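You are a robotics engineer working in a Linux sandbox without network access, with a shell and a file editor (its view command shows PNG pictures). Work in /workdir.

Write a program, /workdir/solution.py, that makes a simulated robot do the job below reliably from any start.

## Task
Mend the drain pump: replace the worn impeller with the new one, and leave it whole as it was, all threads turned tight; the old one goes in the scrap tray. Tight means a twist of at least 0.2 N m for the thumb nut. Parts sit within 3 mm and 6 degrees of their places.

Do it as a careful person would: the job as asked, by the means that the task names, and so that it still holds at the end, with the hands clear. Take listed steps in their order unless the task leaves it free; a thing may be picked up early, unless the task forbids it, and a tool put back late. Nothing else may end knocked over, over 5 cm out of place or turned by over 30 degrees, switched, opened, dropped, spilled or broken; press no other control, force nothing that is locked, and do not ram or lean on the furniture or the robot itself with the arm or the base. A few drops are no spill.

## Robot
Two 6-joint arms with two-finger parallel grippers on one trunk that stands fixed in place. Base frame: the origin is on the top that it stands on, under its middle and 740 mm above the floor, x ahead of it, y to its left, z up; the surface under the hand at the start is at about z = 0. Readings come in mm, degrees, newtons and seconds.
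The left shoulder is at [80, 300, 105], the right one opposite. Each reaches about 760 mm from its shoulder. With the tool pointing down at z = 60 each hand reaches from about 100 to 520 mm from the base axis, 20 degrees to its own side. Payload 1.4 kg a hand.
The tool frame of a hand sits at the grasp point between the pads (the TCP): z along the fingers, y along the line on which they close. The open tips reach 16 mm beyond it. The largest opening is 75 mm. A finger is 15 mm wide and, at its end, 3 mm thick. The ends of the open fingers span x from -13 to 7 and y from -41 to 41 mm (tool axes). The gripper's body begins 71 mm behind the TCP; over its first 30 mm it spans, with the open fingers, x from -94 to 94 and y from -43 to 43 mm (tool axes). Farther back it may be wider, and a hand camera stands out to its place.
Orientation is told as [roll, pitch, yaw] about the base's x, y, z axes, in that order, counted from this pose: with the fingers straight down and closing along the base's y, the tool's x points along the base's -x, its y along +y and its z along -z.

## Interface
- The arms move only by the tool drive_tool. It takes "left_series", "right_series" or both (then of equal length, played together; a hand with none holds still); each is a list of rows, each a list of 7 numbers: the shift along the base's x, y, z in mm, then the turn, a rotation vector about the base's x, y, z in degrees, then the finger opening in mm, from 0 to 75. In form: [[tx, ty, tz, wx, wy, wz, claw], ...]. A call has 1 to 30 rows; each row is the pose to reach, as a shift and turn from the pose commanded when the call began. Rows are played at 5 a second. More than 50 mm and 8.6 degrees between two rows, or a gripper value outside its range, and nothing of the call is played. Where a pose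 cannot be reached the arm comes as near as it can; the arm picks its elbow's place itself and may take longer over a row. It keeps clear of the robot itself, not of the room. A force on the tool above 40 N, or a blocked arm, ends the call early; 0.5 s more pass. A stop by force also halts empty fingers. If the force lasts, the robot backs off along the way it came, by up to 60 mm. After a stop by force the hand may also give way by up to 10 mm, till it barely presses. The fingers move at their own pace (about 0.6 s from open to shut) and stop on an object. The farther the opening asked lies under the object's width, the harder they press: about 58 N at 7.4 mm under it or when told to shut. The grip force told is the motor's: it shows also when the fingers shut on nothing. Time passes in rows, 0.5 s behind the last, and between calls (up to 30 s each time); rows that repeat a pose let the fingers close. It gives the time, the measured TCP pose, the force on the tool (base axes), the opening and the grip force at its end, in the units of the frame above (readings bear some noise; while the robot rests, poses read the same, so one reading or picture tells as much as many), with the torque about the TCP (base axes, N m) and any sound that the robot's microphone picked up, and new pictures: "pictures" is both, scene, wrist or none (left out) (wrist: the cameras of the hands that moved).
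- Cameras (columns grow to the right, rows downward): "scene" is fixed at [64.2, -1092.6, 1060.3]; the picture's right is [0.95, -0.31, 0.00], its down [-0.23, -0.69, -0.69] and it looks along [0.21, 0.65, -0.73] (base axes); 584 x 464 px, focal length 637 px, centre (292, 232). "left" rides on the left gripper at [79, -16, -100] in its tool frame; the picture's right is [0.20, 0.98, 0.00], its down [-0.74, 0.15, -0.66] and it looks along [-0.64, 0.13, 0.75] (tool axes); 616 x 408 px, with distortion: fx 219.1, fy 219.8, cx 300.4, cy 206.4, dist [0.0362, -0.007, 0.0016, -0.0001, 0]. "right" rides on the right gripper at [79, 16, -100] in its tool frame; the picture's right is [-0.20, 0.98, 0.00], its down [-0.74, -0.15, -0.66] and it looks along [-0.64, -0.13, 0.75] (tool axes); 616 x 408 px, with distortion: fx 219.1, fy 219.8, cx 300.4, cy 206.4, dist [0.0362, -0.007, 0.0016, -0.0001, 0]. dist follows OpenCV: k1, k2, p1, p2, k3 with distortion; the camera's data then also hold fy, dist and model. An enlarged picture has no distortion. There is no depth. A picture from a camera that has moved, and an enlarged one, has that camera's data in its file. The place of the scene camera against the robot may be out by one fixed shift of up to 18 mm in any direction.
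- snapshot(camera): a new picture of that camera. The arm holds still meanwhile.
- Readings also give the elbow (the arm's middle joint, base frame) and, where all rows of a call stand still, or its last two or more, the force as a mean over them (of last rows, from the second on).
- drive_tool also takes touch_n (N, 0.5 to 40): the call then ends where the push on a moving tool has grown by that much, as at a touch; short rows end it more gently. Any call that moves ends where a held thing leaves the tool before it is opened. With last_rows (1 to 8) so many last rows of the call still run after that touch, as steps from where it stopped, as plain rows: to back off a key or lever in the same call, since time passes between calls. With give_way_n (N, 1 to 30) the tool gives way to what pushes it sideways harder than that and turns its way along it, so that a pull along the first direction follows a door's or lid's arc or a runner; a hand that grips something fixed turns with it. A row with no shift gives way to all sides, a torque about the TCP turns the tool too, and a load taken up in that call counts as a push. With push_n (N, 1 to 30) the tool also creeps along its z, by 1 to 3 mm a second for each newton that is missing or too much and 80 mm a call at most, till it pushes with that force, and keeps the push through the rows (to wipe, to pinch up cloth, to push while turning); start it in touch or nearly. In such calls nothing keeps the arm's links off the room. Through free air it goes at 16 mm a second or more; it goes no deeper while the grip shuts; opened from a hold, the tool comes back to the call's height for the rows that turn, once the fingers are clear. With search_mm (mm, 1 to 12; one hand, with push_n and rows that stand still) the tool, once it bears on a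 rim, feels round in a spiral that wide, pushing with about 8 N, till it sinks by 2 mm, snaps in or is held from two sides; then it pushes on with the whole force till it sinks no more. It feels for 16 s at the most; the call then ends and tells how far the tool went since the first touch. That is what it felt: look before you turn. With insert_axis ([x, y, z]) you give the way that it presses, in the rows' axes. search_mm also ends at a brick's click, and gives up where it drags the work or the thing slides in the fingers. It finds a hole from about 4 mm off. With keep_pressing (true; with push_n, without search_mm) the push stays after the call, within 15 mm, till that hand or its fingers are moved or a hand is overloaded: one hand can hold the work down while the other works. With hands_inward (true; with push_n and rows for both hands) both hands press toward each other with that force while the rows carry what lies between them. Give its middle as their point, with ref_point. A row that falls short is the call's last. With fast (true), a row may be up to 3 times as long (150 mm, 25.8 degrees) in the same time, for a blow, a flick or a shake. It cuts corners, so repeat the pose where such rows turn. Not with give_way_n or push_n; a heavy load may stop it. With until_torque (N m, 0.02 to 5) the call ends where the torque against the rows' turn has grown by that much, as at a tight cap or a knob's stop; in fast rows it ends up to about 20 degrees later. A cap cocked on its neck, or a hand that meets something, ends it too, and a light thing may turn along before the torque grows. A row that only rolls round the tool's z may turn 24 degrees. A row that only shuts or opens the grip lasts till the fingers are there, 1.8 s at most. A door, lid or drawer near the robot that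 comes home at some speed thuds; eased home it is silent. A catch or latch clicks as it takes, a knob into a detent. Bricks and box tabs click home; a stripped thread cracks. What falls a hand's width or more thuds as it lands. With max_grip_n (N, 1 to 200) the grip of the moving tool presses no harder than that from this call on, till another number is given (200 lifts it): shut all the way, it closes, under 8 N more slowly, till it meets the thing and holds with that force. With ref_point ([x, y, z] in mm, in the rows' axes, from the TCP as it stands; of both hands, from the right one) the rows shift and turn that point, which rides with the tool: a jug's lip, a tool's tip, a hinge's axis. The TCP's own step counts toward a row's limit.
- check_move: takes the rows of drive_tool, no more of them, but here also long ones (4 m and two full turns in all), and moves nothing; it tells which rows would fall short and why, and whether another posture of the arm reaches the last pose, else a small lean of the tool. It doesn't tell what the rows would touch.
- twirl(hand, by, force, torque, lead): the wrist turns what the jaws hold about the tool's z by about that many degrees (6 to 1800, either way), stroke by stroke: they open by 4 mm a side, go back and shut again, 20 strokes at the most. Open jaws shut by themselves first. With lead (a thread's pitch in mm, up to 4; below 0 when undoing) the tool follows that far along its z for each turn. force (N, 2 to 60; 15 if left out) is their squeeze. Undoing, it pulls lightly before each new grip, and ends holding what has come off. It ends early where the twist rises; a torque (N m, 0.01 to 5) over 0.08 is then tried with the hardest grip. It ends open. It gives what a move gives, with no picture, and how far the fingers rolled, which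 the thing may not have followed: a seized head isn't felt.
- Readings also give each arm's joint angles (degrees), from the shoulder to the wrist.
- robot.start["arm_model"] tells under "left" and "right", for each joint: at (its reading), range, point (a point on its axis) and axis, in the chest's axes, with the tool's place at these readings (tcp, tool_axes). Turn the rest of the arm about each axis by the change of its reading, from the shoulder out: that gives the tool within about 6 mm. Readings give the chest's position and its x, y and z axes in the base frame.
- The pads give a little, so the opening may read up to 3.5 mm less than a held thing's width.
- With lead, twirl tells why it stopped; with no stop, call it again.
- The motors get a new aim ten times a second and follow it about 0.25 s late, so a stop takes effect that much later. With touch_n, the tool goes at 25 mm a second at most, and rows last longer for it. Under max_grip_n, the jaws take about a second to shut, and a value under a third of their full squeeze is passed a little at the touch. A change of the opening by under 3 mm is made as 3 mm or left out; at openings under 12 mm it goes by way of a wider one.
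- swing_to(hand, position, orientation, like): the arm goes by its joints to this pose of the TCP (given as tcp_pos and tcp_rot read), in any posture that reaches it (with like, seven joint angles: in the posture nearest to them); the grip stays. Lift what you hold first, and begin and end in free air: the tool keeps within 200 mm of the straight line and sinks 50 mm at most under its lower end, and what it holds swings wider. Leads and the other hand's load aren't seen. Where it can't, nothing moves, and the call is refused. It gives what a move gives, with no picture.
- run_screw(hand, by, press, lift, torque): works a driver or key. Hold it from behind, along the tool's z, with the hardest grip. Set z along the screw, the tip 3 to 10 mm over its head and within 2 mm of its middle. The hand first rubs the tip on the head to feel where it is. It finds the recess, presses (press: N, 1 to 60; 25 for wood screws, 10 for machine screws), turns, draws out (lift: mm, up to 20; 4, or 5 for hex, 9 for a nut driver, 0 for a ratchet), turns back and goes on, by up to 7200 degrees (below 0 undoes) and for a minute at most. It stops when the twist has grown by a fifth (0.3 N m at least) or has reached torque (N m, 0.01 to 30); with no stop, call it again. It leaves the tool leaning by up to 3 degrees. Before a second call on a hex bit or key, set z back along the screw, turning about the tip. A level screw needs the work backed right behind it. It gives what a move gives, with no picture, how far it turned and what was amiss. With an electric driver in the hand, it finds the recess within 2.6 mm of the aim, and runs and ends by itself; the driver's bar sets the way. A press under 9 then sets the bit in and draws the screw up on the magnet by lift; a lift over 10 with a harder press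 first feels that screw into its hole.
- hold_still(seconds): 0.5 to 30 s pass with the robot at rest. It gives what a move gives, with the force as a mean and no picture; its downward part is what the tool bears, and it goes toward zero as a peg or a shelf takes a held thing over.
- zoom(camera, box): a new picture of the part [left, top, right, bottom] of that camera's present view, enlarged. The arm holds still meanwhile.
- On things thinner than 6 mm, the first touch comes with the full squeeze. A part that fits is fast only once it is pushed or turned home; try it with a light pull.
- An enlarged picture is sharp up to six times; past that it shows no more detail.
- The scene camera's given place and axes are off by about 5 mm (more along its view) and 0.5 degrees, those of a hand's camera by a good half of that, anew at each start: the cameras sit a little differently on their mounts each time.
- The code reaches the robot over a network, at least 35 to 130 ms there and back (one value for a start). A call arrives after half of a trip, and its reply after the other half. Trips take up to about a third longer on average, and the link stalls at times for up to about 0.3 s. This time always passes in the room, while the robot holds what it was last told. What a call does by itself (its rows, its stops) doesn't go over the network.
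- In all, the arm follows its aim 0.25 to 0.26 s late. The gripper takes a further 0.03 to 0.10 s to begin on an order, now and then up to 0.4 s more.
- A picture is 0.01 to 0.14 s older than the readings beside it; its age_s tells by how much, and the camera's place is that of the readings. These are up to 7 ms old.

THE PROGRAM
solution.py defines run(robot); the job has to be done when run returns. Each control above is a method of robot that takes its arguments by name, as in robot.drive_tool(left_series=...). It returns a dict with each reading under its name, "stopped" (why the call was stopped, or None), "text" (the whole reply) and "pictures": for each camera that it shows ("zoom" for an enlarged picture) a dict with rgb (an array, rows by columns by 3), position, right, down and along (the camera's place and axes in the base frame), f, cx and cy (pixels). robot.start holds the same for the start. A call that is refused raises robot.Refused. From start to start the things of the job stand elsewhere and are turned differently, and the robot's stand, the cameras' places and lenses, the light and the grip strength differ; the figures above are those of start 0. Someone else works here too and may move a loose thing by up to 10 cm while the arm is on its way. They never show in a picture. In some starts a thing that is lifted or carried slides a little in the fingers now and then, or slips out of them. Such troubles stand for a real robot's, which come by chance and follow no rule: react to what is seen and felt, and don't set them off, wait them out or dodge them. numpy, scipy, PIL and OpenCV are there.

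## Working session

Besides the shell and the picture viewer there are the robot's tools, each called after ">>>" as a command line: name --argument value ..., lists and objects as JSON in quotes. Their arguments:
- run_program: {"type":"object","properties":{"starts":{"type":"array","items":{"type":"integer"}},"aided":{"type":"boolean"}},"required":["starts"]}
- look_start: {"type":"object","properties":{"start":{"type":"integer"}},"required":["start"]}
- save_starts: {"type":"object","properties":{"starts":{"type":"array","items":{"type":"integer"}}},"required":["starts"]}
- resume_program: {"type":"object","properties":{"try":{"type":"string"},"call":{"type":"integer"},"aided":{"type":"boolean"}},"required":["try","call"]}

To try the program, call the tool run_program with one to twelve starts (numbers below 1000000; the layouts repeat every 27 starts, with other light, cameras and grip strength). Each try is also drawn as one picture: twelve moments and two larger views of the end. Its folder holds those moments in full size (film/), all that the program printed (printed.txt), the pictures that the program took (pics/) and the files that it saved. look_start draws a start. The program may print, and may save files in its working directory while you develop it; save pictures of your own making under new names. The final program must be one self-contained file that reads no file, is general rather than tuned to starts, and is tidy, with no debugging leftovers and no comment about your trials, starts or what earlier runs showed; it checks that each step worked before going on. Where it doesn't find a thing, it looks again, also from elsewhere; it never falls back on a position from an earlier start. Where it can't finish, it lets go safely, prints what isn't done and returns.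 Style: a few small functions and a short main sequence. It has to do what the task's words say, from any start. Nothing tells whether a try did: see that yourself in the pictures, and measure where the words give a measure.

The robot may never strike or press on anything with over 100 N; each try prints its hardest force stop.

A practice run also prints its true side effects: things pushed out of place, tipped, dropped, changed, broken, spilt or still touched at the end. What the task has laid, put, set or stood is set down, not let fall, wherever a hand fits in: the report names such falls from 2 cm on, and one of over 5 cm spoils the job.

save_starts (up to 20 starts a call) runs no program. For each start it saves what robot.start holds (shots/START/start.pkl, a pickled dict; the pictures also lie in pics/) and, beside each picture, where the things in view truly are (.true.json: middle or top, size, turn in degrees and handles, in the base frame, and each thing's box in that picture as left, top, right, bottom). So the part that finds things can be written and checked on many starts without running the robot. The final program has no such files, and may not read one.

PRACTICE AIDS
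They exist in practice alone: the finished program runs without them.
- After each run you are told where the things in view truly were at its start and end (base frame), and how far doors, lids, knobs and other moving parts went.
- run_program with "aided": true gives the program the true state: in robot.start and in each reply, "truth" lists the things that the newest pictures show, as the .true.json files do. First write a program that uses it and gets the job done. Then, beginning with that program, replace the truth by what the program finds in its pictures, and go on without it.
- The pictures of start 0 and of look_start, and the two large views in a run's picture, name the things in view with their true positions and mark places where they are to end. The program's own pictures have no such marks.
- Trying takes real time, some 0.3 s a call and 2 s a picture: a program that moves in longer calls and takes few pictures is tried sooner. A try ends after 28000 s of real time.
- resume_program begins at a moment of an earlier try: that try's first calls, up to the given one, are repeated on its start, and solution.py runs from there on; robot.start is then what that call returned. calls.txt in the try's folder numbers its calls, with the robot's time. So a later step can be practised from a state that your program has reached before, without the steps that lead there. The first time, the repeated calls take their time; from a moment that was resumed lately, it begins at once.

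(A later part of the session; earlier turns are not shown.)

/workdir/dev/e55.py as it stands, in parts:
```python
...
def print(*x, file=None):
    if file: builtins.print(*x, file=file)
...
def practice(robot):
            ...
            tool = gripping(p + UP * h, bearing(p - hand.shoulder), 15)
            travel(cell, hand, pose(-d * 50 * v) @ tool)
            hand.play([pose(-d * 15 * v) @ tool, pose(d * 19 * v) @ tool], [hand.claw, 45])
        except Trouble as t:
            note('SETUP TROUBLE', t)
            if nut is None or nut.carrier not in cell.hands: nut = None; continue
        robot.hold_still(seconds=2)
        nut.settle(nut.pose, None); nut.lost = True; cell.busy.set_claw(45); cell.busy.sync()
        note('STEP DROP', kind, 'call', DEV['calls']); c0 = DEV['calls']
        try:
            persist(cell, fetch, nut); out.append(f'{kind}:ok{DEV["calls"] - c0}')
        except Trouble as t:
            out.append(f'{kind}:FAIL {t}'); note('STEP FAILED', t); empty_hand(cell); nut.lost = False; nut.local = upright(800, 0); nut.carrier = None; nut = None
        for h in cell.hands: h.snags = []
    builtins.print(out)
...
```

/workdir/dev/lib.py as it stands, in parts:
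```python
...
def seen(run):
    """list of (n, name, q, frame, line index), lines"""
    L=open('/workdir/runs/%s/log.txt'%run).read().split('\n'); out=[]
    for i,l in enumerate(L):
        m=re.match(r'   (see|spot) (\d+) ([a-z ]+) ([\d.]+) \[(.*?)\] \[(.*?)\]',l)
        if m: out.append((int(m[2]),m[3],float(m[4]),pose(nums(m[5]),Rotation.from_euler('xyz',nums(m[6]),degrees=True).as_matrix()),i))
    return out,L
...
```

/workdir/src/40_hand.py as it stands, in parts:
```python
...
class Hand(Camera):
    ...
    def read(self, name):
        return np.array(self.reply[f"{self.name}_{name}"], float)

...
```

>>> run_program --starts '[5,14,1,3,9,12,16,20,24,26]' --aided true

```text
start 5: the program ran to its end; ended at 1323 s after 931 calls; force stops 0; side effects: pump nut was dropped, not set down; picture: runs/055_start5/film.png
truly, at the start (base frame, mm): drain pump motor middle [456.0, -314.0, 51.0], turned -106.0 degrees; new impeller middle [245.0, -280.0, 12.0], turned 28.0 degrees; pump cover middle [452.0, -314.0, 96.0], turned -106.0 degrees; thumb nut middle [510.0, -330.0, 99.0], turned -106.0 degrees; thumb nut middle [442.0, -260.0, 99.0], turned -106.0 degrees; thumb nut middle [416.0, -354.0, 99.0], turned -105.0 degrees; pump scrap top [395.0, -99.0, 4.0], turned -111.0 degrees; coiled drain hose middle [460.0, 210.0, 39.0], turned -90.0 degrees; tool case middle [470.0, -830.0, 58.0], turned -2.0 degrees; scrap tray middle [395.0, -99.0, 14.0], turned -111.0 degrees
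truly, at the end (base frame, mm): drain pump motor middle [455.0, -317.0, 51.0], turned -107.0 degrees; new impeller middle [394.0, -98.0, 16.0], turned 132.0 degrees; pump cover middle [452.0, -316.0, 96.0], turned -107.0 degrees; thumb nut middle [561.0, -317.0, 9.0], turned 38.0 degrees; thumb nut middle [443.0, -262.0, 99.0], turned -107.0 degrees; thumb nut middle [414.0, -355.0, 99.0], turned -107.0 degrees; pump scrap top [393.0, -99.0, 4.0], turned -112.0 degrees; coiled drain hose middle [460.0, 210.0, 39.0], turned -90.0 degrees
['tray:ok123', 'open:ok45', 'pump:ok34', 'open:ok24', 'tray:ok92', 'open:ok71', 'pump:ok72', 'open:FAIL the thumb nut is not to be found']

start 14: the program ran to its end; ended at 1581 s after 998 calls; force stops 2, the hardest at 40 N; side effects: pump nut is still touched; pump nut was dropped, not set down; pump nut was dropped, not set down; pump nut was dropped, not set down; picture: runs/055_start14/film.png
truly, at the start (base frame, mm): drain pump motor middle [368.0, -318.0, 51.0], turned -118.0 degrees; new impeller middle [419.0, -577.0, 12.0], turned 163.0 degrees; pump cover middle [365.0, -317.0, 96.0], turned -118.0 degrees; thumb nut middle [418.0, -344.0, 99.0], turned -118.0 degrees; thumb nut middle [366.0, -262.0, 99.0], turned -118.0 degrees; thumb nut middle [321.0, -348.0, 99.0], turned -118.0 degrees; pump scrap top [307.0, -112.0, 4.0], turned -121.0 degrees; coiled drain hose middle [460.0, 210.0, 39.0], turned -90.0 degrees; tool case middle [470.0, -830.0, 58.0], turned -2.0 degrees; scrap tray middle [307.0, -112.0, 14.0], turned -121.0 degrees
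truly, at the end (base frame, mm): drain pump motor middle [365.0, -320.0, 51.0], turned -114.0 degrees; new impeller middle [285.0, -116.0, 16.0], turned -111.0 degrees; pump cover middle [361.0, -318.0, 96.0], turned -114.0 degrees; thumb nut middle [297.0, -48.0, 13.0], turned -62.0 degrees; thumb nut middle [313.0, -462.0, 15.0], turned 59.0 degrees; pump scrap top [317.0, -105.0, 4.0], turned -116.0 degrees; coiled drain hose middle [461.0, 213.0, 39.0], turned -90.0 degrees; scrap tray middle [317.0, -105.0, 14.0], turned -116.0 degrees; tool case middle [470.0, -830.0, 58.0], turned -2.0 degrees; leaflet middle [614.0, -183.0, 133.0], turned -97.0 degrees
['tray:ok41', 'open:FAIL something is in the way of the left hand', 'pump:ok18', 'open:ok64', 'tray:FAIL the thumb nut is the other way round', 'open:ok18', 'pump:ok144', 'open:ok167']

start 1: the program ran to its end; ended at 1588 s after 1055 calls; force stops 0; side effects: pump nut was dropped, not set down; picture: runs/055_start1/film.png
truly, at the start (base frame, mm): drain pump motor middle [290.0, -362.0, 51.0], turned -47.0 degrees; new impeller middle [466.0, -344.0, 12.0], turned -158.0 degrees; pump cover middle [287.0, -365.0, 96.0], turned -47.0 degrees; thumb nut middle [330.0, -324.0, 99.0], turned -47.0 degrees; thumb nut middle [236.0, -346.0, 99.0], turned -47.0 degrees; thumb nut middle [303.0, -417.0, 99.0], turned -47.0 degrees; pump scrap top [266.0, -129.0, 4.0], turned -75.0 degrees; coiled drain hose middle [460.0, 210.0, 39.0], turned -90.0 degrees; tool case middle [470.0, -830.0, 58.0], turned -2.0 degrees
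truly, at the end (base frame, mm): drain pump motor middle [289.0, -359.0, 51.0], turned -45.0 degrees; new impeller middle [264.0, -109.0, 16.0], turned -53.0 degrees; pump cover middle [286.0, -362.0, 96.0], turned -45.0 degrees; thumb nut middle [622.0, -421.0, 16.0], turned -118.0 degrees; thumb nut middle [235.0, -345.0, 99.0], turned -45.0 degrees; thumb nut middle [303.0, -413.0, 99.0], turned -45.0 degrees; tool case middle [470.0, -830.0, 58.0], turned -2.0 degrees; coiled drain hose middle [460.0, 210.0, 39.0], turned -90.0 degrees; leaflet middle [657.0, -222.0, 133.0], turned -93.0 degrees; scrap tray middle [263.0, -115.0, 14.0], turned -77.0 degrees
['tray:ok138', 'open:ok118', 'pump:ok15', 'open:ok65', 'tray:ok163', 'open:ok41', 'pump:FAIL the thumb nut is not to be found']

start 3: the program ran to its end; ended at 1418 s after 938 calls; force stops 0; side effects: pump nut on the floor; pump nut was dropped, not set down; pump nut was dropped, not set down; picture: runs/055_start3/film.png
truly, at the start (base frame, mm): drain pump motor middle [387.0, -258.0, 51.0], turned -119.0 degrees; new impeller middle [402.0, -433.0, 12.0], turned -9.0 degrees; pump cover middle [384.0, -256.0, 96.0], turned -119.0 degrees; thumb nut middle [436.0, -285.0, 99.0], turned -119.0 degrees; thumb nut middle [386.0, -202.0, 99.0], turned -119.0 degrees; thumb nut middle [339.0, -287.0, 99.0], turned -119.0 degrees; pump scrap top [310.0, -64.0, 4.0], turned -87.0 degrees; coiled drain hose middle [410.0, 260.0, 39.0], turned -90.0 degrees; tool case middle [420.0, -780.0, 58.0], turned -2.0 degrees; scrap tray middle [310.0, -64.0, 14.0], turned -87.0 degrees
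truly, at the end (base frame, mm): drain pump motor middle [389.0, -258.0, 51.0], turned -119.0 degrees; new impeller middle [333.0, -26.0, 16.0], turned 42.0 degrees; pump cover middle [386.0, -256.0, 96.0], turned -119.0 degrees; thumb nut middle [395.0, 6.0, 16.0], turned -66.0 degrees; thumb nut middle [341.0, -287.0, 99.0], turned -119.0 degrees; pump scrap top [354.0, -28.0, 4.0], turned -85.0 degrees; scrap tray middle [354.0, -28.0, 14.0], turned -85.0 degrees; coiled drain hose middle [410.0, 260.0, 39.0], turned -90.0 degrees; leaflet middle [634.0, -325.0, 133.0], turned -88.0 degrees
['tray:ok87', 'open:ok85', 'pump:ok70', 'open:ok102', 'tray:FAIL the thumb nut is not to be found', 'open:FAIL the thumb nut is not where it should be']

start 9: the program ran to its end; ended at 560 s after 344 calls; force stops 0; side effects: pump nut is still touched; pump nut was dropped, not set down; picture: runs/055_start9/film.png
truly, at the start (base frame, mm): drain pump motor middle [210.0, -64.0, 51.0], turned -57.0 degrees; new impeller middle [433.0, -3.0, 12.0], turned -50.0 degrees; pump cover middle [207.0, -66.0, 96.0], turned -57.0 degrees; thumb nut middle [256.0, -33.0, 99.0], turned -57.0 degrees; thumb nut middle [159.0, -39.0, 99.0], turned -57.0 degrees; thumb nut middle [213.0, -120.0, 99.0], turned -57.0 degrees; pump scrap top [379.0, 191.0, 4.0], turned -116.0 degrees; scrap tray middle [379.0, 191.0, 14.0], turned -116.0 degrees; coiled drain hose middle [410.0, 460.0, 39.0], turned -90.0 degrees; leaflet middle [630.0, -126.0, 133.0], turned -79.0 degrees; tool case middle [420.0, -580.0, 58.0], turned -2.0 degrees
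truly, at the end (base frame, mm): drain pump motor middle [210.0, -64.0, 51.0], turned -57.0 degrees; new impeller middle [382.0, 205.0, 16.0], turned -51.0 degrees; pump cover middle [207.0, -66.0, 96.0], turned -57.0 degrees; thumb nut middle [302.0, 54.0, 17.0], turned -122.0 degrees; thumb nut middle [160.0, -39.0, 99.0], turned -57.0 degrees; thumb nut middle [213.0, -119.0, 99.0], turned -57.0 degrees; pump scrap top [380.0, 204.0, 4.0], turned -111.0 degrees; scrap tray middle [380.0, 204.0, 14.0], turned -111.0 degrees; leaflet middle [631.0, -126.0, 133.0], turned -79.0 degrees; coiled drain hose middle [410.0, 460.0, 39.0], turned -90.0 degrees
['open:ok18', 'pump:ok84', 'open:ok70', 'pump:ok21', 'open:ok18']

start 12: the program ran to its end; ended at 1266 s after 837 calls; force stops 0; side effects: pump nut is still touched; pump nut was dropped, not set down; pump nut was dropped, not set down; picture: runs/055_start12/film.png
truly, at the start (base frame, mm): drain pump motor middle [240.0, -88.0, 51.0], turned -55.0 degrees; new impeller middle [366.0, -333.0, 12.0], turned -79.0 degrees; pump cover middle [237.0, -90.0, 96.0], turned -55.0 degrees; thumb nut middle [286.0, -56.0, 99.0], turned -55.0 degrees; thumb nut middle [189.0, -64.0, 99.0], turned -55.0 degrees; thumb nut middle [245.0, -144.0, 99.0], turned -55.0 degrees; pump scrap top [475.0, -25.0, 4.0], turned -69.0 degrees; coiled drain hose middle [460.0, 410.0, 39.0], turned -90.0 degrees; scrap tray middle [475.0, -25.0, 14.0], turned -69.0 degrees; leaflet middle [692.0, -130.0, 133.0], turned -96.0 degrees; tool case middle [470.0, -630.0, 58.0], turned -2.0 degrees
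truly, at the end (base frame, mm): drain pump motor middle [239.0, -88.0, 51.0], turned -56.0 degrees; new impeller middle [470.0, -34.0, 16.0], turned -36.0 degrees; pump cover middle [236.0, -90.0, 96.0], turned -56.0 degrees; thumb nut middle [514.0, 19.0, 17.0], turned 111.0 degrees; thumb nut middle [313.0, -421.0, 14.0], turned 1.0 degrees; thumb nut middle [244.0, -143.0, 99.0], turned -56.0 degrees; pump scrap top [479.0, -23.0, 4.0], turned -69.0 degrees; tool case middle [470.0, -630.0, 58.0], turned -2.0 degrees; coiled drain hose middle [460.0, 410.0, 39.0], turned -90.0 degrees; scrap tray middle [479.0, -23.0, 14.0], turned -69.0 degrees
['open:ok39', 'pump:ok18', 'tray:FAIL the thumb nut is not where it should be', 'pump:ok160', 'open:ok103']

start 16: the program ran to its end; ended at 1640 s after 1064 calls; force stops 0; side effects: none; picture: runs/055_start16/film.png
truly, at the start (base frame, mm): drain pump motor middle [234.0, -61.0, 51.0], turned 17.0 degrees; new impeller middle [458.0, 137.0, 12.0], turned 107.0 degrees; pump cover middle [235.0, -64.0, 96.0], turned 17.0 degrees; thumb nut middle [218.0, -7.0, 99.0], turned 17.0 degrees; thumb nut middle [196.0, -102.0, 99.0], turned 17.0 degrees; thumb nut middle [289.0, -74.0, 99.0], turned 17.0 degrees; pump scrap top [302.0, 163.0, 4.0], turned 19.0 degrees; leaflet middle [382.0, 382.0, 133.0], turned 2.0 degrees; scrap tray middle [302.0, 163.0, 14.0], turned 19.0 degrees
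truly, at the end (base frame, mm): drain pump motor middle [234.0, -62.0, 51.0], turned 18.0 degrees; new impeller middle [344.0, 143.0, 16.0], turned 77.0 degrees; pump cover middle [235.0, -66.0, 96.0], turned 18.0 degrees; thumb nut middle [406.0, 117.0, 17.0], turned -42.0 degrees; thumb nut middle [258.0, -13.0, 79.0], turned -157.0 degrees; thumb nut middle [288.0, -74.0, 99.0], turned 18.0 degrees; pump scrap top [350.0, 142.0, 4.0], turned 19.0 degrees; scrap tray middle [350.0, 142.0, 14.0], turned 19.0 degrees; leaflet middle [382.0, 382.0, 133.0], turned 2.0 degrees; tool case middle [830.0, 170.0, 58.0], turned 88.0 degrees
['tray:FAIL the thumb nut is not to be found', 'open:ok120', 'pump:FAIL the thumb nut is not where it should be']

start 20: the program ran to its end; ended at 1289 s after 918 calls; force stops 0; side effects: pump nut is still touched; pump nut was dropped, not set down; pump nut was dropped, not set down; picture: runs/055_start20/film.png
truly, at the start (base frame, mm): drain pump motor middle [316.0, -333.0, 51.0], turned -137.0 degrees; new impeller middle [333.0, -496.0, 12.0], turned 73.0 degrees; pump cover middle [314.0, -330.0, 96.0], turned -137.0 degrees; thumb nut middle [354.0, -374.0, 99.0], turned -137.0 degrees; thumb nut middle [333.0, -279.0, 99.0], turned -137.0 degrees; thumb nut middle [262.0, -345.0, 99.0], turned -137.0 degrees; worn impeller middle [316.0, -333.0, 82.0], turned -137.0 degrees; pump scrap top [341.0, -94.0, 4.0], turned -59.0 degrees; coiled drain hose middle [460.0, 210.0, 39.0], turned -90.0 degrees; scrap tray middle [341.0, -94.0, 14.0], turned -59.0 degrees; leaflet middle [670.0, -339.0, 133.0], turned -79.0 degrees
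truly, at the end (base frame, mm): drain pump motor middle [315.0, -331.0, 51.0], turned -135.0 degrees; new impeller middle [346.0, -106.0, 16.0], turned 112.0 degrees; pump cover middle [312.0, -329.0, 96.0], turned -135.0 degrees; thumb nut middle [266.0, -541.0, 16.0], turned 66.0 degrees; thumb nut middle [333.0, -151.0, 13.0], turned -22.0 degrees; thumb nut middle [261.0, -346.0, 99.0], turned -135.0 degrees; pump scrap top [341.0, -94.0, 4.0], turned -58.0 degrees; coiled drain hose middle [460.0, 210.0, 39.0], turned -90.0 degrees; tool case middle [470.0, -830.0, 58.0], turned -2.0 degrees
['tray:ok94', 'open:FAIL the thumb nut is not to be found', 'pump:ok43', 'open:ok69', 'tray:ok164', 'open:ok83', 'pump:ok15', 'open:ok54']

start 24: the program ran to its end; ended at 1397 s after 991 calls; force stops 0; side effects: pump nut is still touched; picture: runs/055_start24/film.png
truly, at the start (base frame, mm): drain pump motor middle [279.0, 35.0, 51.0], turned -166.0 degrees; new impeller middle [354.0, -143.0, 12.0], turned 116.0 degrees; pump cover middle [278.0, 38.0, 96.0], turned -166.0 degrees; thumb nut middle [292.0, -20.0, 99.0], turned -166.0 degrees; thumb nut middle [320.0, 73.0, 99.0], turned -166.0 degrees; thumb nut middle [225.0, 51.0, 99.0], turned -166.0 degrees; pump scrap top [560.0, -76.0, 4.0], turned -176.0 degrees; leaflet middle [439.0, -342.0, 133.0], turned -172.0 degrees; scrap tray middle [560.0, -76.0, 14.0], turned -176.0 degrees
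truly, at the end (base frame, mm): drain pump motor middle [279.0, 34.0, 51.0], turned -166.0 degrees; new impeller middle [538.0, -74.0, 16.0], turned 122.0 degrees; pump cover middle [278.0, 38.0, 96.0], turned -166.0 degrees; thumb nut middle [317.0, 187.0, 13.0], turned 18.0 degrees; thumb nut middle [509.0, 359.0, 13.0], turned 15.0 degrees; thumb nut middle [225.0, 50.0, 99.0], turned -166.0 degrees; pump scrap top [559.0, -76.0, 4.0], turned -176.0 degrees; leaflet middle [439.0, -342.0, 133.0], turned -172.0 degrees; scrap tray middle [559.0, -76.0, 14.0], turned -176.0 degrees
['tray:FAIL the thumb nut is not where it should be', 'open:ok422']

start 26: the program ran to its end; ended at 917 s after 546 calls; force stops 0; side effects: pump nut is still touched; pump nut was dropped, not set down; pump nut was dropped, not set down; picture: runs/055_start26/film.png
truly, at the start (base frame, mm): drain pump motor middle [254.0, -76.0, 51.0], turned -62.0 degrees; new impeller middle [390.0, -239.0, 12.0], turned -2.0 degrees; pump cover middle [251.0, -77.0, 96.0], turned -62.0 degrees; thumb nut middle [304.0, -49.0, 99.0], turned -62.0 degrees; thumb nut middle [207.0, -46.0, 99.0], turned -62.0 degrees; thumb nut middle [252.0, -132.0, 99.0], turned -62.0 degrees; pump scrap top [362.0, 199.0, 4.0], turned -117.0 degrees; scrap tray middle [362.0, 199.0, 14.0], turned -117.0 degrees; coiled drain hose middle [410.0, 460.0, 39.0], turned -90.0 degrees; leaflet middle [606.0, 85.0, 133.0], turned -104.0 degrees; tool case middle [420.0, -580.0, 58.0], turned -2.0 degrees
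truly, at the end (base frame, mm): drain pump motor middle [253.0, -76.0, 51.0], turned -61.0 degrees; new impeller middle [373.0, 203.0, 16.0], turned 3.0 degrees; pump cover middle [250.0, -78.0, 96.0], turned -61.0 degrees; thumb nut middle [140.0, 597.0, 13.0], turned 90.0 degrees; thumb nut middle [352.0, 80.0, 19.0], turned -55.0 degrees; pump scrap top [364.0, 204.0, 4.0], turned -118.0 degrees; scrap tray middle [364.0, 204.0, 14.0], turned -118.0 degrees; leaflet middle [607.0, 85.0, 133.0], turned -104.0 degrees; coiled drain hose middle [410.0, 460.0, 39.0], turned -90.0 degrees
['open:ok21', 'pump:ok77', 'open:ok111', 'open:ok16', 'pump:FAIL the thumb nut is not where it should be', 'open:ok20']
```

```bash
cd /workdir; cat > dev/fails.py <<'E'
# fails.py run_start : digest of each failed rescue
import sys,re
for run in sys.argv[1:]:
    L=open('/workdir/runs/%s/log.txt'%run).read().split('\n')
    starts=[i for i,l in enumerate(L) if l.startswith('STEP DROP')]+[len(L)]
    for a,b in zip(starts,starts[1:]):
        seg=L[a:b]; end=[i for i,l in enumerate(seg) if l.startswith('STEP FAILED')]
        if not end: continue
        print('==',run,a+1,seg[0]); seg=seg[:end[0]]; last=''; k=0
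        for i,l in enumerate(seg):
            if l.startswith(('   see','   spot')) and 'thumb nut' in l: last=l
            if l.startswith(' tumble'): w=l.split(); print('   T',w[1],w[2],w[3],w[4],w[5],'jam',w[-1])
            if l.startswith(' aside'): print('  ',l[:50])
            if l.startswith('TROUBLE'):
                print('   !',l[8:50],'|',re.sub(r' +',' ',last.replace('thumb nut ',''))[:100])
E
python3 dev/fails.py 055_start14 055_start3 055_start12 055_start16 | cut -c1-150
```

```text
== 055_start14 254 STEP DROP open call 170
   T 413.0 318.51 left 89.77 ends jam 0.0
   ! the thumb nut is not where it should be |  spot 59 0.87 [480.8 115.9 -4.9] [ -7.4 88.6 -178.7] (486, 106, 13, -83, 90)
   T 430.7 401.55 left 90.19 rim jam 0.0
   ! the thumb nut is not where it should be |  see 63 0.0 [492.8 119.9 8.5] [-95.8 88.7 92.3] (486, 106, 13, -83, 90)
   T 439.59 345.09 left 89.57 ends jam 0.0
   ! the thumb nut is not where it should be |  spot 64 0.85 [481.2 115.8 -5.2] [ -4.8 88.4 -176.4] (486, 106, 13, -83, 90)
   T 431.07 402.13 left 89.59 rim jam 0.0
   ! the thumb nut is not where it should be |  spot 66 0.85 [485. 113.1 -8. ] [ -7.4 88.1 -179.7] (486, 106, 13, -83, 90)
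   T 500.16 471.25 left 89.5 rim jam 0.0
   ! the thumb nut is not where it should be |  see 69 0.0 [491.3 118.8 8.5] [-74.8 88.7 113.4] (486, 106, 13, -83, 90)
   T 434.46 339.96 left 89.42 ends jam 0.0
   ! the left arm stopped (stopped in row 20 (l |  spot 71 0.88 [481.1 115.8 -5.2] [-11.6 88.2 176.9] (486, 106, 13, -83, 90)
   T 492.9 464.02 left 89.42 rim jam 0.0
   ! the thumb nut is not where it should be |  see 72 0.07 [492.2 104.5 13.8] [-87.2 88.6 101.7] (486, 106, 13, -83, 90)
   T 150.28 56.25 left 92.68 rim jam 0.0
   ! something is in the way of the left hand |  see 76 0.84 [501.9 95.6 17.1] [-109.1 84.3 76. ] (486, 106, 13, -83, 90)
== 055_start14 660 STEP DROP tray call 441
   T 463.11 434.27 left 89.3 rim jam 0.0
   ! the thumb nut is not where it should be |  spot 125 0.81 [482. 116.4 -5.6] [ -4.1 88.1 -175.8] (486, 106, 13, -83, 90)
   T 533.01 504.02 left 89.72 rim jam 0.0
   ! the thumb nut is not where it should be |  see 128 0.0 [491.2 117.3 8.5] [-81. 88.8 107.2] (486, 106, 13, -83, 90)
   T 415.27 320.78 left 89.79 ends jam 0.0
   ! the left arm stopped (stopped in row 20 (l |  spot 130 0.9 [480.9 116. -5.4] [ -8.8 88.5 -179.8] (486, 106, 13, -83, 90)
   T 501.84 472.83 left 89.79 rim jam 0.0
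   ! the thumb nut is not where it should be |  spot 130 0.9 [480.9 116. -5.4] [ -8.8 88.5 -179.8] (486, 106, 13, -83, 90)
   T 482.46 453.54 left 89.53 rim jam 0.0
   ! the thumb nut is not where it should be |  spot 135 0.87 [481.3 116.2 -5.1] [ -5.5 88.3 -177.1] (486, 106, 13, -83, 90)
   T 518.51 489.52 left 89.72 rim jam 0.0
   ! the thumb nut is not where it should be |  see 138 0.0 [491.5 117.9 8.5] [-80.8 88.8 107.5] (486, 106, 13, -83, 90)
   T 523.92 494.94 left 89.72 rim jam 0.0
   ! the thumb nut is not where it should be |  spot 141 0.9 [480.4 115.5 -4.2] [-16.4 88.5 172.4] (486, 106, 13, -83, 90)
   T 516.53 487.49 left 89.86 rim jam 0.0
   ! the thumb nut is the other way round |  see 145 0.67 [473.8 91.9 22.4] [35.9 86.5 43.4] (486, 106, 13, -83, 90)
== 055_start3 684 STEP DROP tray call 489
   T 347.38 257.3 right 90.5 rim jam 253.29
   ! the thumb nut is not where it should be |  see 143 0.72 [371.4 -37.4 22.4] [-100.6 87.3 50.9] (360, -29, 17, 58, 90)
   T 346.04 255.95 right 89.23 rim jam 251.67
   ! the thumb nut is not where it should be |  see 152 0.82 [369. -33.2 19.8] [-114.6 87.2 37.2] (360, -29, 17, 58, 90)
   T 313.29 300.75 right 91.09 rim jam 258.36
   ! the thumb nut is not where it should be |  see 160 0.72 [374.6 -15.6 25.7] [131.4 85.9 -79.1] (360, -13, 17, 56, 90)
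   T 292.73 199.3 right 87.43 ends jam 198.31
   ! the thumb nut is not where it should be |  see 168 0.74 [380.9 -9.2 16.9] [151.7 85.3 -63.3] (366, -5, 17, 54, 90)
   T 477.37 386.99 left 89.7 rim jam 381.49
   ! the thumb nut is not where it should be |  see 177 0.84 [376.2 3.3 18.9] [-87.9 86.8 62.4] (368, 6, 17, 58, 90)
   T 387.85 360.71 right 90.03 rim jam 342.43
   ! the thumb nut is not where it should be |  see 182 0.45 [382.2 0.5 21.5] [-99.2 86.6 50.3] (370, 9, 17, 57, 90)
   ! the thumb nut is not to be found |  spot 194 0.62 [375. 4. 19.8] [-90.9 84.7 57.9] (370, 9, 17, 57, 90)
   ! the thumb nut is not to be found |  spot 205 0.47 [ 449.4 -761.8 21.4] [-179. 17.6 -60.5] (340, -287, 99, -118, 0)
== 055_start3 1056 STEP DROP open call 751
   T 343.49 331.39 right 89.83 rim jam 274.58
   ! the thumb nut is not where it should be |  see 231 0.77 [375.6 5.7 20.6] [-87.8 85.5 62. ] (370, 9, 17, 57, 90)
   T 348.86 336.86 right 89.55 rim jam 277.1
   ! the thumb nut is not where it should be |  see 235 0.76 [376.5 6.6 20.4] [-54.8 89.2 95.3] (370, 9, 17, 57, 90)
   T 335.67 323.66 right 89.6 rim jam 261.15
   ! the thumb nut is not where it should be |  see 239 0.74 [375.7 5.3 19.5] [ 39.7 89.5 -170.6] (370, 9, 17, 57, 90)
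   T 341.0 329.1 right 89.28 rim jam 261.1
   ! the thumb nut is not where it should be |  see 248 0.81 [383.4 7.9 26.5] [-110.1 84.9 40.4] (370, 9, 17, 57, 90)
   T 367.95 275.27 right 90.99 rim jam 269.0
   ! the thumb nut is not where it should be |  see 256 0.64 [388.5 11.7 20.9] [150. 86.4 -55.6] (377, 17, 17, 62, 90)
   T 354.8 258.58 left 90.66 ends jam 246.89
   ! the thumb nut is not where it should be |  see 263 0.78 [384.7 8.2 20.3] [ 51.9 84.8 -154.5] (374, 12, 17, 60, 90)
   T 152.63 151.69 right 45.7 rim jam 147.91
   ! the thumb nut is not where it should be |  see 271 0.8 [394.1 -5.2 12.5] [ -2. 50.3 -145.7] (384, -8, 16, -37, 48)
   T 296.49 294.62 left 48.8 rim jam 242.03
   ! the thumb nut is not where it should be |  see 279 0.77 [395.5 -0.8 9.8] [ -1.5 48.5 146.5] (388, 2, 16, -72, 48)
== 055_start12 287 STEP DROP tray call 189
   T 227.85 134.74 left 91.36 ends jam 103.65
   ! the thumb nut is not where it should be |  see 68 0.44 [534.5 -7. 14.4] [-106.5 84.8 99.4] (509, 16, 17, 112, 90)
   T 209.3 116.23 left 91.81 ends jam 108.25
   ! the thumb nut is not where it should be |  see 77 0.56 [501.1 5. 24.1] [-80.8 82.6 -57.5] (509, 16, 17, 112, 90)
   ! the thumb nut is not to be found |  spot 91 0.0 [ 430. -660. 0.] [0. 0. 0.] (245, -144, 99, -55, 0)
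   ! the thumb nut is not to be found |  spot 104 0.15 [ 259.9 -698. 9.6] [ -0.1 88.8 -176.8] (245, -144, 99, -55, 0)
   T 211.14 118.09 left 92.1 ends jam 84.33
   ! the thumb nut is not where it should be |  see 120 0.59 [502.2 6.2 23.5] [ 90. 87.1 112.9] (510, 17, 17, 111, 90)
   T 375.05 282.13 left 99.43 ends jam 123.79
   ! the thumb nut is not where it should be |  see 134 0.39 [517.4 -26.4 6.9] [-141.2 87.9 -119.1] (512, 18, 17, 111, 90)
   T 437.45 344.34 left 91.41 ends jam 86.09
   ! the thumb nut is not where it should be |  see 141 0.6 [504.3 9.6 24.5] [-79.1 87.4 -53. ] (512, 18, 17, 111, 90)
   T 245.31 116.44 right 88.5 rim jam 85.69
   ! the thumb nut is not where it should be |  see 153 0.19 [486.6 10.6 14.5] [ 7.4 88.9 35.7] (514, 19, 17, 111, 90)
== 055_start16 179 STEP DROP tray call 123
   T 302.05 274.12 right 93.79 rim jam 262.1
   ! the thumb nut is not where it should be |  see 37 0.76 [348. 157.8 19.5] [158.5 85.9 59.4] (355, 141, 17, -10, 90)
   T 347.79 230.54 left 90.12 rim jam 216.86
   ! the thumb nut is not where it should be |  see 46 0.74 [357. 158. 13.1] [ -32.3 86.8 -132.7] (355, 141, 17, -10, 90)
   ! the thumb nut is not to be found |  spot 62 0.23 [385.2 139.2 7.1] [-0.8 45.5 90.8] (369, 133, 17, -10, 90)
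   T 271.25 244.79 right 90.11 rim jam 230.02
   ! the thumb nut is not where it should be |  see 78 0.25 [368.3 145.2 6.6] [-91.3 84.6 169.5] (369, 133, 17, -10, 90)
   T 251.27 226.4 right 91.04 rim jam 203.78
   ! the thumb nut is not where it should be |  see 98 0.13 [356.2 142.5 31.7] [-118.8 88.2 140.6] (369, 133, 17, -10, 90)
   T 344.87 213.72 left 91.07 rim jam 208.74
   ! the thumb nut is not where it should be |  see 121 0.71 [368.8 147.3 7. ] [ 32.6 83.4 -67. ] (369, 133, 17, -13, 89)
   ! the thumb nut is not to be found |  spot 139 0.34 [381.2 125.5 20.3] [ 4.8 45.8 -112.8] (382, 131, 17, -9, 90)
   ! the thumb nut is not to be found |  spot 157 0.42 [ 403.3 -381.8 -13.6] [ 0.3 47.3 -90. ] (288, -73, 99, 17, 0)
== 055_start16 917 STEP DROP pump call 664
   T 213.48 187.66 right 88.4 rim jam 180.75
   ! the thumb nut is not where it should be |  see 223 0.39 [379. 135.2 21.1] [-87.5 83.4 172.5] (382, 131, 17, -9, 90)
   T 291.31 264.26 right 91.81 rim jam 249.25
   ! the thumb nut is not where it should be |  see 242 0.36 [381.6 145.7 14.8] [105.7 86.4 6.8] (382, 131, 17, -9, 90)
   T 249.48 225.41 right 87.7 rim jam 202.0
   ! the thumb nut is not where it should be |  see 257 0.36 [380.6 142.1 16.5] [ -76.5 84.4 -176.1] (382, 131, 17, -9, 90)
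   T 333.16 219.9 left 91.35 rim jam 203.15
   ! the thumb nut is not where it should be |  see 279 0.7 [383.9 148. 13.1] [ -65.1 88.3 -163.9] (382, 131, 17, -9, 90)
   T 360.22 335.8 right 89.38 rim jam 246.06
   ! the thumb nut is not where it should be |  see 289 0.28 [395.6 139.5 15.9] [-83.9 83.6 177.7] (397, 128, 17, -9, 90)
   T 315.32 295.34 left 89.51 rim jam 238.58
   ! the thumb nut is not where it should be |  see 309 0.61 [398.6 150.9 21.4] [-88.2 84.8 173.7] (397, 128, 17, -9, 90)
   T 291.32 265.87 right 87.24 rim jam 250.63
   ! the thumb nut is not where it should be |  see 315 0.27 [413. 134.6 8.4] [-100.1 83.4 123.8] (395, 120, 17, -44, 90)
   T 272.13 232.37 left 86.54 rim jam 212.74
   ! the thumb nut is not where it should be |  see 338 0.59 [404.8 140.2 7.6] [-66. 81.8 161.7] (399, 121, 17, -42, 90)
```

```bash
cd /workdir && python3 dev/fails.py 055_start20 055_start24 055_start26 055_start1 055_start5 | cut -c1-150 | awk '/^==/{n=0} n++<9'; awk '/STEP DROP open/{f=1} f' runs/055_start24/log.txt | grep -E '^(TROUBLE| tumble| aside)' | cut -c1-130 | head -30
```

```text
== 055_start20 307 STEP DROP open call 211
   T 613.84 508.91 right 91.3 ends jam 0.0
   ! the thumb nut is not where it should be |  spot 71 0.81 [ 158.7 -648.5 46.7] [-162.3 88.5 18. ] (180, -622, 13, -91, 90)
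   T 498.86 393.9 right 92.19 ends jam 0.0
   ! the thumb nut is not where it should be |  spot 72 0.76 [ 164.9 -641.2 48.8] [178.7 87.8 1.6] (180, -622, 13, -91, 90)
   T 526.57 421.64 right 91.6 ends jam 0.0
   ! the thumb nut is not where it should be |  spot 73 0.87 [ 164.5 -646.7 47.6] [-176.9 88.2 1.1] (180, -622, 13, -91, 90)
   T 391.4 286.47 right 91.38 ends jam 0.0
    aside 105.02 87.05 [ 244.  -541.2   13.5]
== 055_start24 197 STEP DROP tray call 134
   T 945.18 897.18 right 87.97 rim jam 826.44
   ! the thumb nut is not where it should be |  see 57 0.43 [569.3 -24.8 1.2] [ 52.6 84.7 -55.7] (550, -40, 17, -16, 90)
   T 925.99 877.99 right 87.93 rim jam 807.32
   ! the thumb nut is not where it should be |  see 73 0.4 [570. -24.6 0.7] [ 41.9 84. -66.9] (550, -40, 17, -16, 90)
   T 960.57 912.63 right 87.67 rim jam 841.46
   ! the thumb nut is not where it should be |  see 89 0.41 [569.4 -24.5 1.4] [ -8.3 86.1 -116.8] (550, -40, 17, -16, 90)
   T 942.39 894.37 right 88.07 rim jam 823.53
   ! the thumb nut is not where it should be |  see 104 0.39 [569.3 -23.8 1.2] [ -8.2 86.3 -117.2] (550, -40, 17, -16, 90)
== 055_start26 516 STEP DROP pump call 355
   T 142.11 46.59 right 163.17 rim jam 0.0
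   ! the thumb nut is not where it should be |  see 103 0.0 [ 305.1 -283.5 18.5] [-179.9 5. 90.3] (253, -132, 99, -62, 0)
   T 811.7 763.58 left 91.46 rim jam 0.0
   ! the thumb nut is not where it should be |  spot 107 0.69 [136.2 622.2 -5.6] [-169.4 88.5 11.9] (140, 597, 13, 90, 90)
   T 771.36 675.03 left 90.0 ends jam 0.0
   ! the thumb nut is not where it should be |  spot 109 0.7 [141.1 623.4 -8.1] [-62.5 89.9 118.2] (140, 597, 13, 90, 90)
   T 770.7 674.37 left 90.37 ends jam 0.0
   ! the thumb nut is not where it should be |  spot 111 0.68 [141.1 623.5 -7.7] [-165.9 89.7 14.8] (140, 597, 13, 90, 90)
== 055_start1 979 STEP DROP pump call 687
   ! the thumb nut is not to be found |  spot 197 0.69 [ 297.6 -405.4 102.5] [ 0.7 -0.2 0.7] (303, -413, 99, -45, 0)
   ! the thumb nut is not to be found |  spot 202 0.69 [ 297.6 -405.4 102.4] [ 0.7 -0.2 0.8] (303, -413, 99, -45, 0)
   ! the thumb nut is not to be found |  spot 212 0.69 [ 297.6 -405.4 102.5] [ 0.7 -0.1 0.7] (303, -413, 99, -45, 0)
   ! the thumb nut is not to be found |  spot 218 0.22 [ 309.4 -432.4 12. ] [176.2 89.5 58.6] (303, -413, 99, -45, 0)
   ! the thumb nut is not to be found |  spot 228 0.69 [ 297.6 -405.4 102.5] [ 0.7 -0.2 0.7] (303, -413, 99, -45, 0)
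   ! the thumb nut is not to be found |  spot 234 0.2 [ 361.8 -412.4 6.9] [ 13.5 89.9 -77.6] (303, -413, 99, -45, 0)
   ! the thumb nut is not to be found |  spot 244 0.69 [ 297.6 -405.4 102.5] [ 0.7 -0.1 0.7] (303, -413, 99, -45, 0)
   ! the thumb nut is not to be found |  spot 250 0.17 [ 412.2 -444.9 1.4] [ -4.5 46.4 -24.7] (303, -413, 99, -45, 0)
== 055_start5 941 STEP DROP open call 657
   T 1107.47 960.83 right 176.39 rim jam 11.09
   ! the thumb nut is not where it should be |  see 185 0.0 [ 560.1 -314.2 17.9] [179.3 -2.4 -0.6] (561, -317, 9, 38, 180)
   ! the thumb nut is not to be found |  spot 189 0.86 [ 423.3 -353.8 95.6] [ 0.2 -0.1 0.3] (414, -355, 99, -107, 0)
   ! the thumb nut is not to be found |  spot 193 0.86 [ 423.4 -353.9 95.4] [ 0.1 -0. -0.2] (414, -355, 99, -107, 0)
   ! the thumb nut is not to be found |  spot 197 0.87 [ 423.2 -353.6 95.8] [ 0.1 -0. 0.5] (414, -355, 99, -107, 0)
   ! the thumb nut is not to be found |  spot 202 0.87 [ 423.2 -353.8 95.6] [ 0.1 -0.1 -0.3] (414, -355, 99, -107, 0)
   ! the thumb nut is not to be found |  spot 207 0.87 [ 423.2 -353.8 95.6] [ 0.1 -0. -0.1] (414, -355, 99, -107, 0)
   ! the thumb nut is not to be found |  spot 212 0.86 [ 423.2 -353.7 95.7] [0.1 0. 0.4] (414, -355, 99, -107, 0)
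 tumble 174.67 18.74 left 174.93 rim [-20.9   7.5 127.3  15.6 111.6 -33. ] [412.5 211.4   5.6] jam 0.0
TROUBLE the thumb nut is not where it should be
 tumble 175.07 18.15 left 175.09 rim [-20.9   7.1 127.7  15.2 111.  -31.8] [411.8 210.6   6.1] jam 0.0
TROUBLE the thumb nut is not where it should be
 tumble 176.13 17.59 left 175.33 rim [-15.    3.9 132.4   7.7  92.4  -3.3] [411.7 210.5   6.3] jam 0.0
 aside 138.06 110.69 [371.9 244.9  20.2]
 tumble 56.42 15.33 left 91.97 rim [  4.2  13.4 115.8  46.6  54.2  83. ] [385.3 255.2  13. ] jam 0.0
TROUBLE the thumb nut is not where it should be
 tumble 94.77 3.83 left 93.79 rim [-14.9  21.6 103.9  54.4  90.   65.6] [392.8 251.    7.5] jam 0.0
 aside 91.94 93.5 [366.6 249.8  10.5]
 tumble 92.35 0.61 left 90.48 rim [-12.2  35.9  86.7  75.2  92.5   7.7] [353.8 250.1  13.1] jam 0.0
 aside 90.56 90.08 [334.9 187.3  14.7]
 tumble 57.66 31.5 left 89.66 rim [-23.  -14.6 147.7  10.9  91.7  -2.3] [324.4 191.5  10.4] jam 0.0
TROUBLE the thumb nut is not where it should be
 tumble 91.47 1.12 left 89.77 rim [-21.9  34.8  89.   74.2  89.4  -1.8] [328.7 188.7  11.5] jam 0.0
 aside 90.33 90.93 [366.4 253.9  17. ]
 tumble 91.34 0.8 left 88.91 rim [-6.4 36.2 87.2 74.5 88.2 -5.7] [354.2 257.    9.3] jam 0.0
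 aside 90.33 89.22 [341.2 186.8  13.3]
 tumble 92.42 1.43 left 91.89 rim [-21.9  34.6  88.6  74.8  89.   -3.1] [328.  186.8  14.6] jam 0.0
 aside 91.01 92.3 [352.8 349.9  12.7]
 tumble 103.53 2.33 left 91.05 rim [ 8.2 33.4 90.9 73.5 92.5  7.8] [340.8 354.   12.8] jam 0.0
 aside 101.11 91.55 [306.6 173.9  16. ]
TROUBLE the left arm stopped (stopped in row 4 (left hand): the held thing left the tool; the commanded pose is now the measured o
 tumble 944.12 896.26 right 88.12 rim [ 21.3  50.8  62.3  36.1 120.1 -40. ] [566.2 -33.3   9.2] jam 825.11
TROUBLE the thumb nut is not where it should be
 tumble 158.51 108.32 right 90.33 rim [ 22.   51.4  56.4  48.7 118.1 -47.3] [548.  -43.1  17.6] jam 89.31
 aside 48.9 14.38 [ 343.9 -158.9   -9.2]
TROUBLE the right arm stopped (stopped in row 26 (right hand): the held thing left the tool; the commanded pose is now the measure
 tumble 171.79 34.94 left 177.82 rim [-67.8  36.2  84.2  41.2 121.5 -57.6] [ 295.5 -114.     9.2] jam 0.0
 aside 135.68 107.54 [361.3 222.7  16.9]
```

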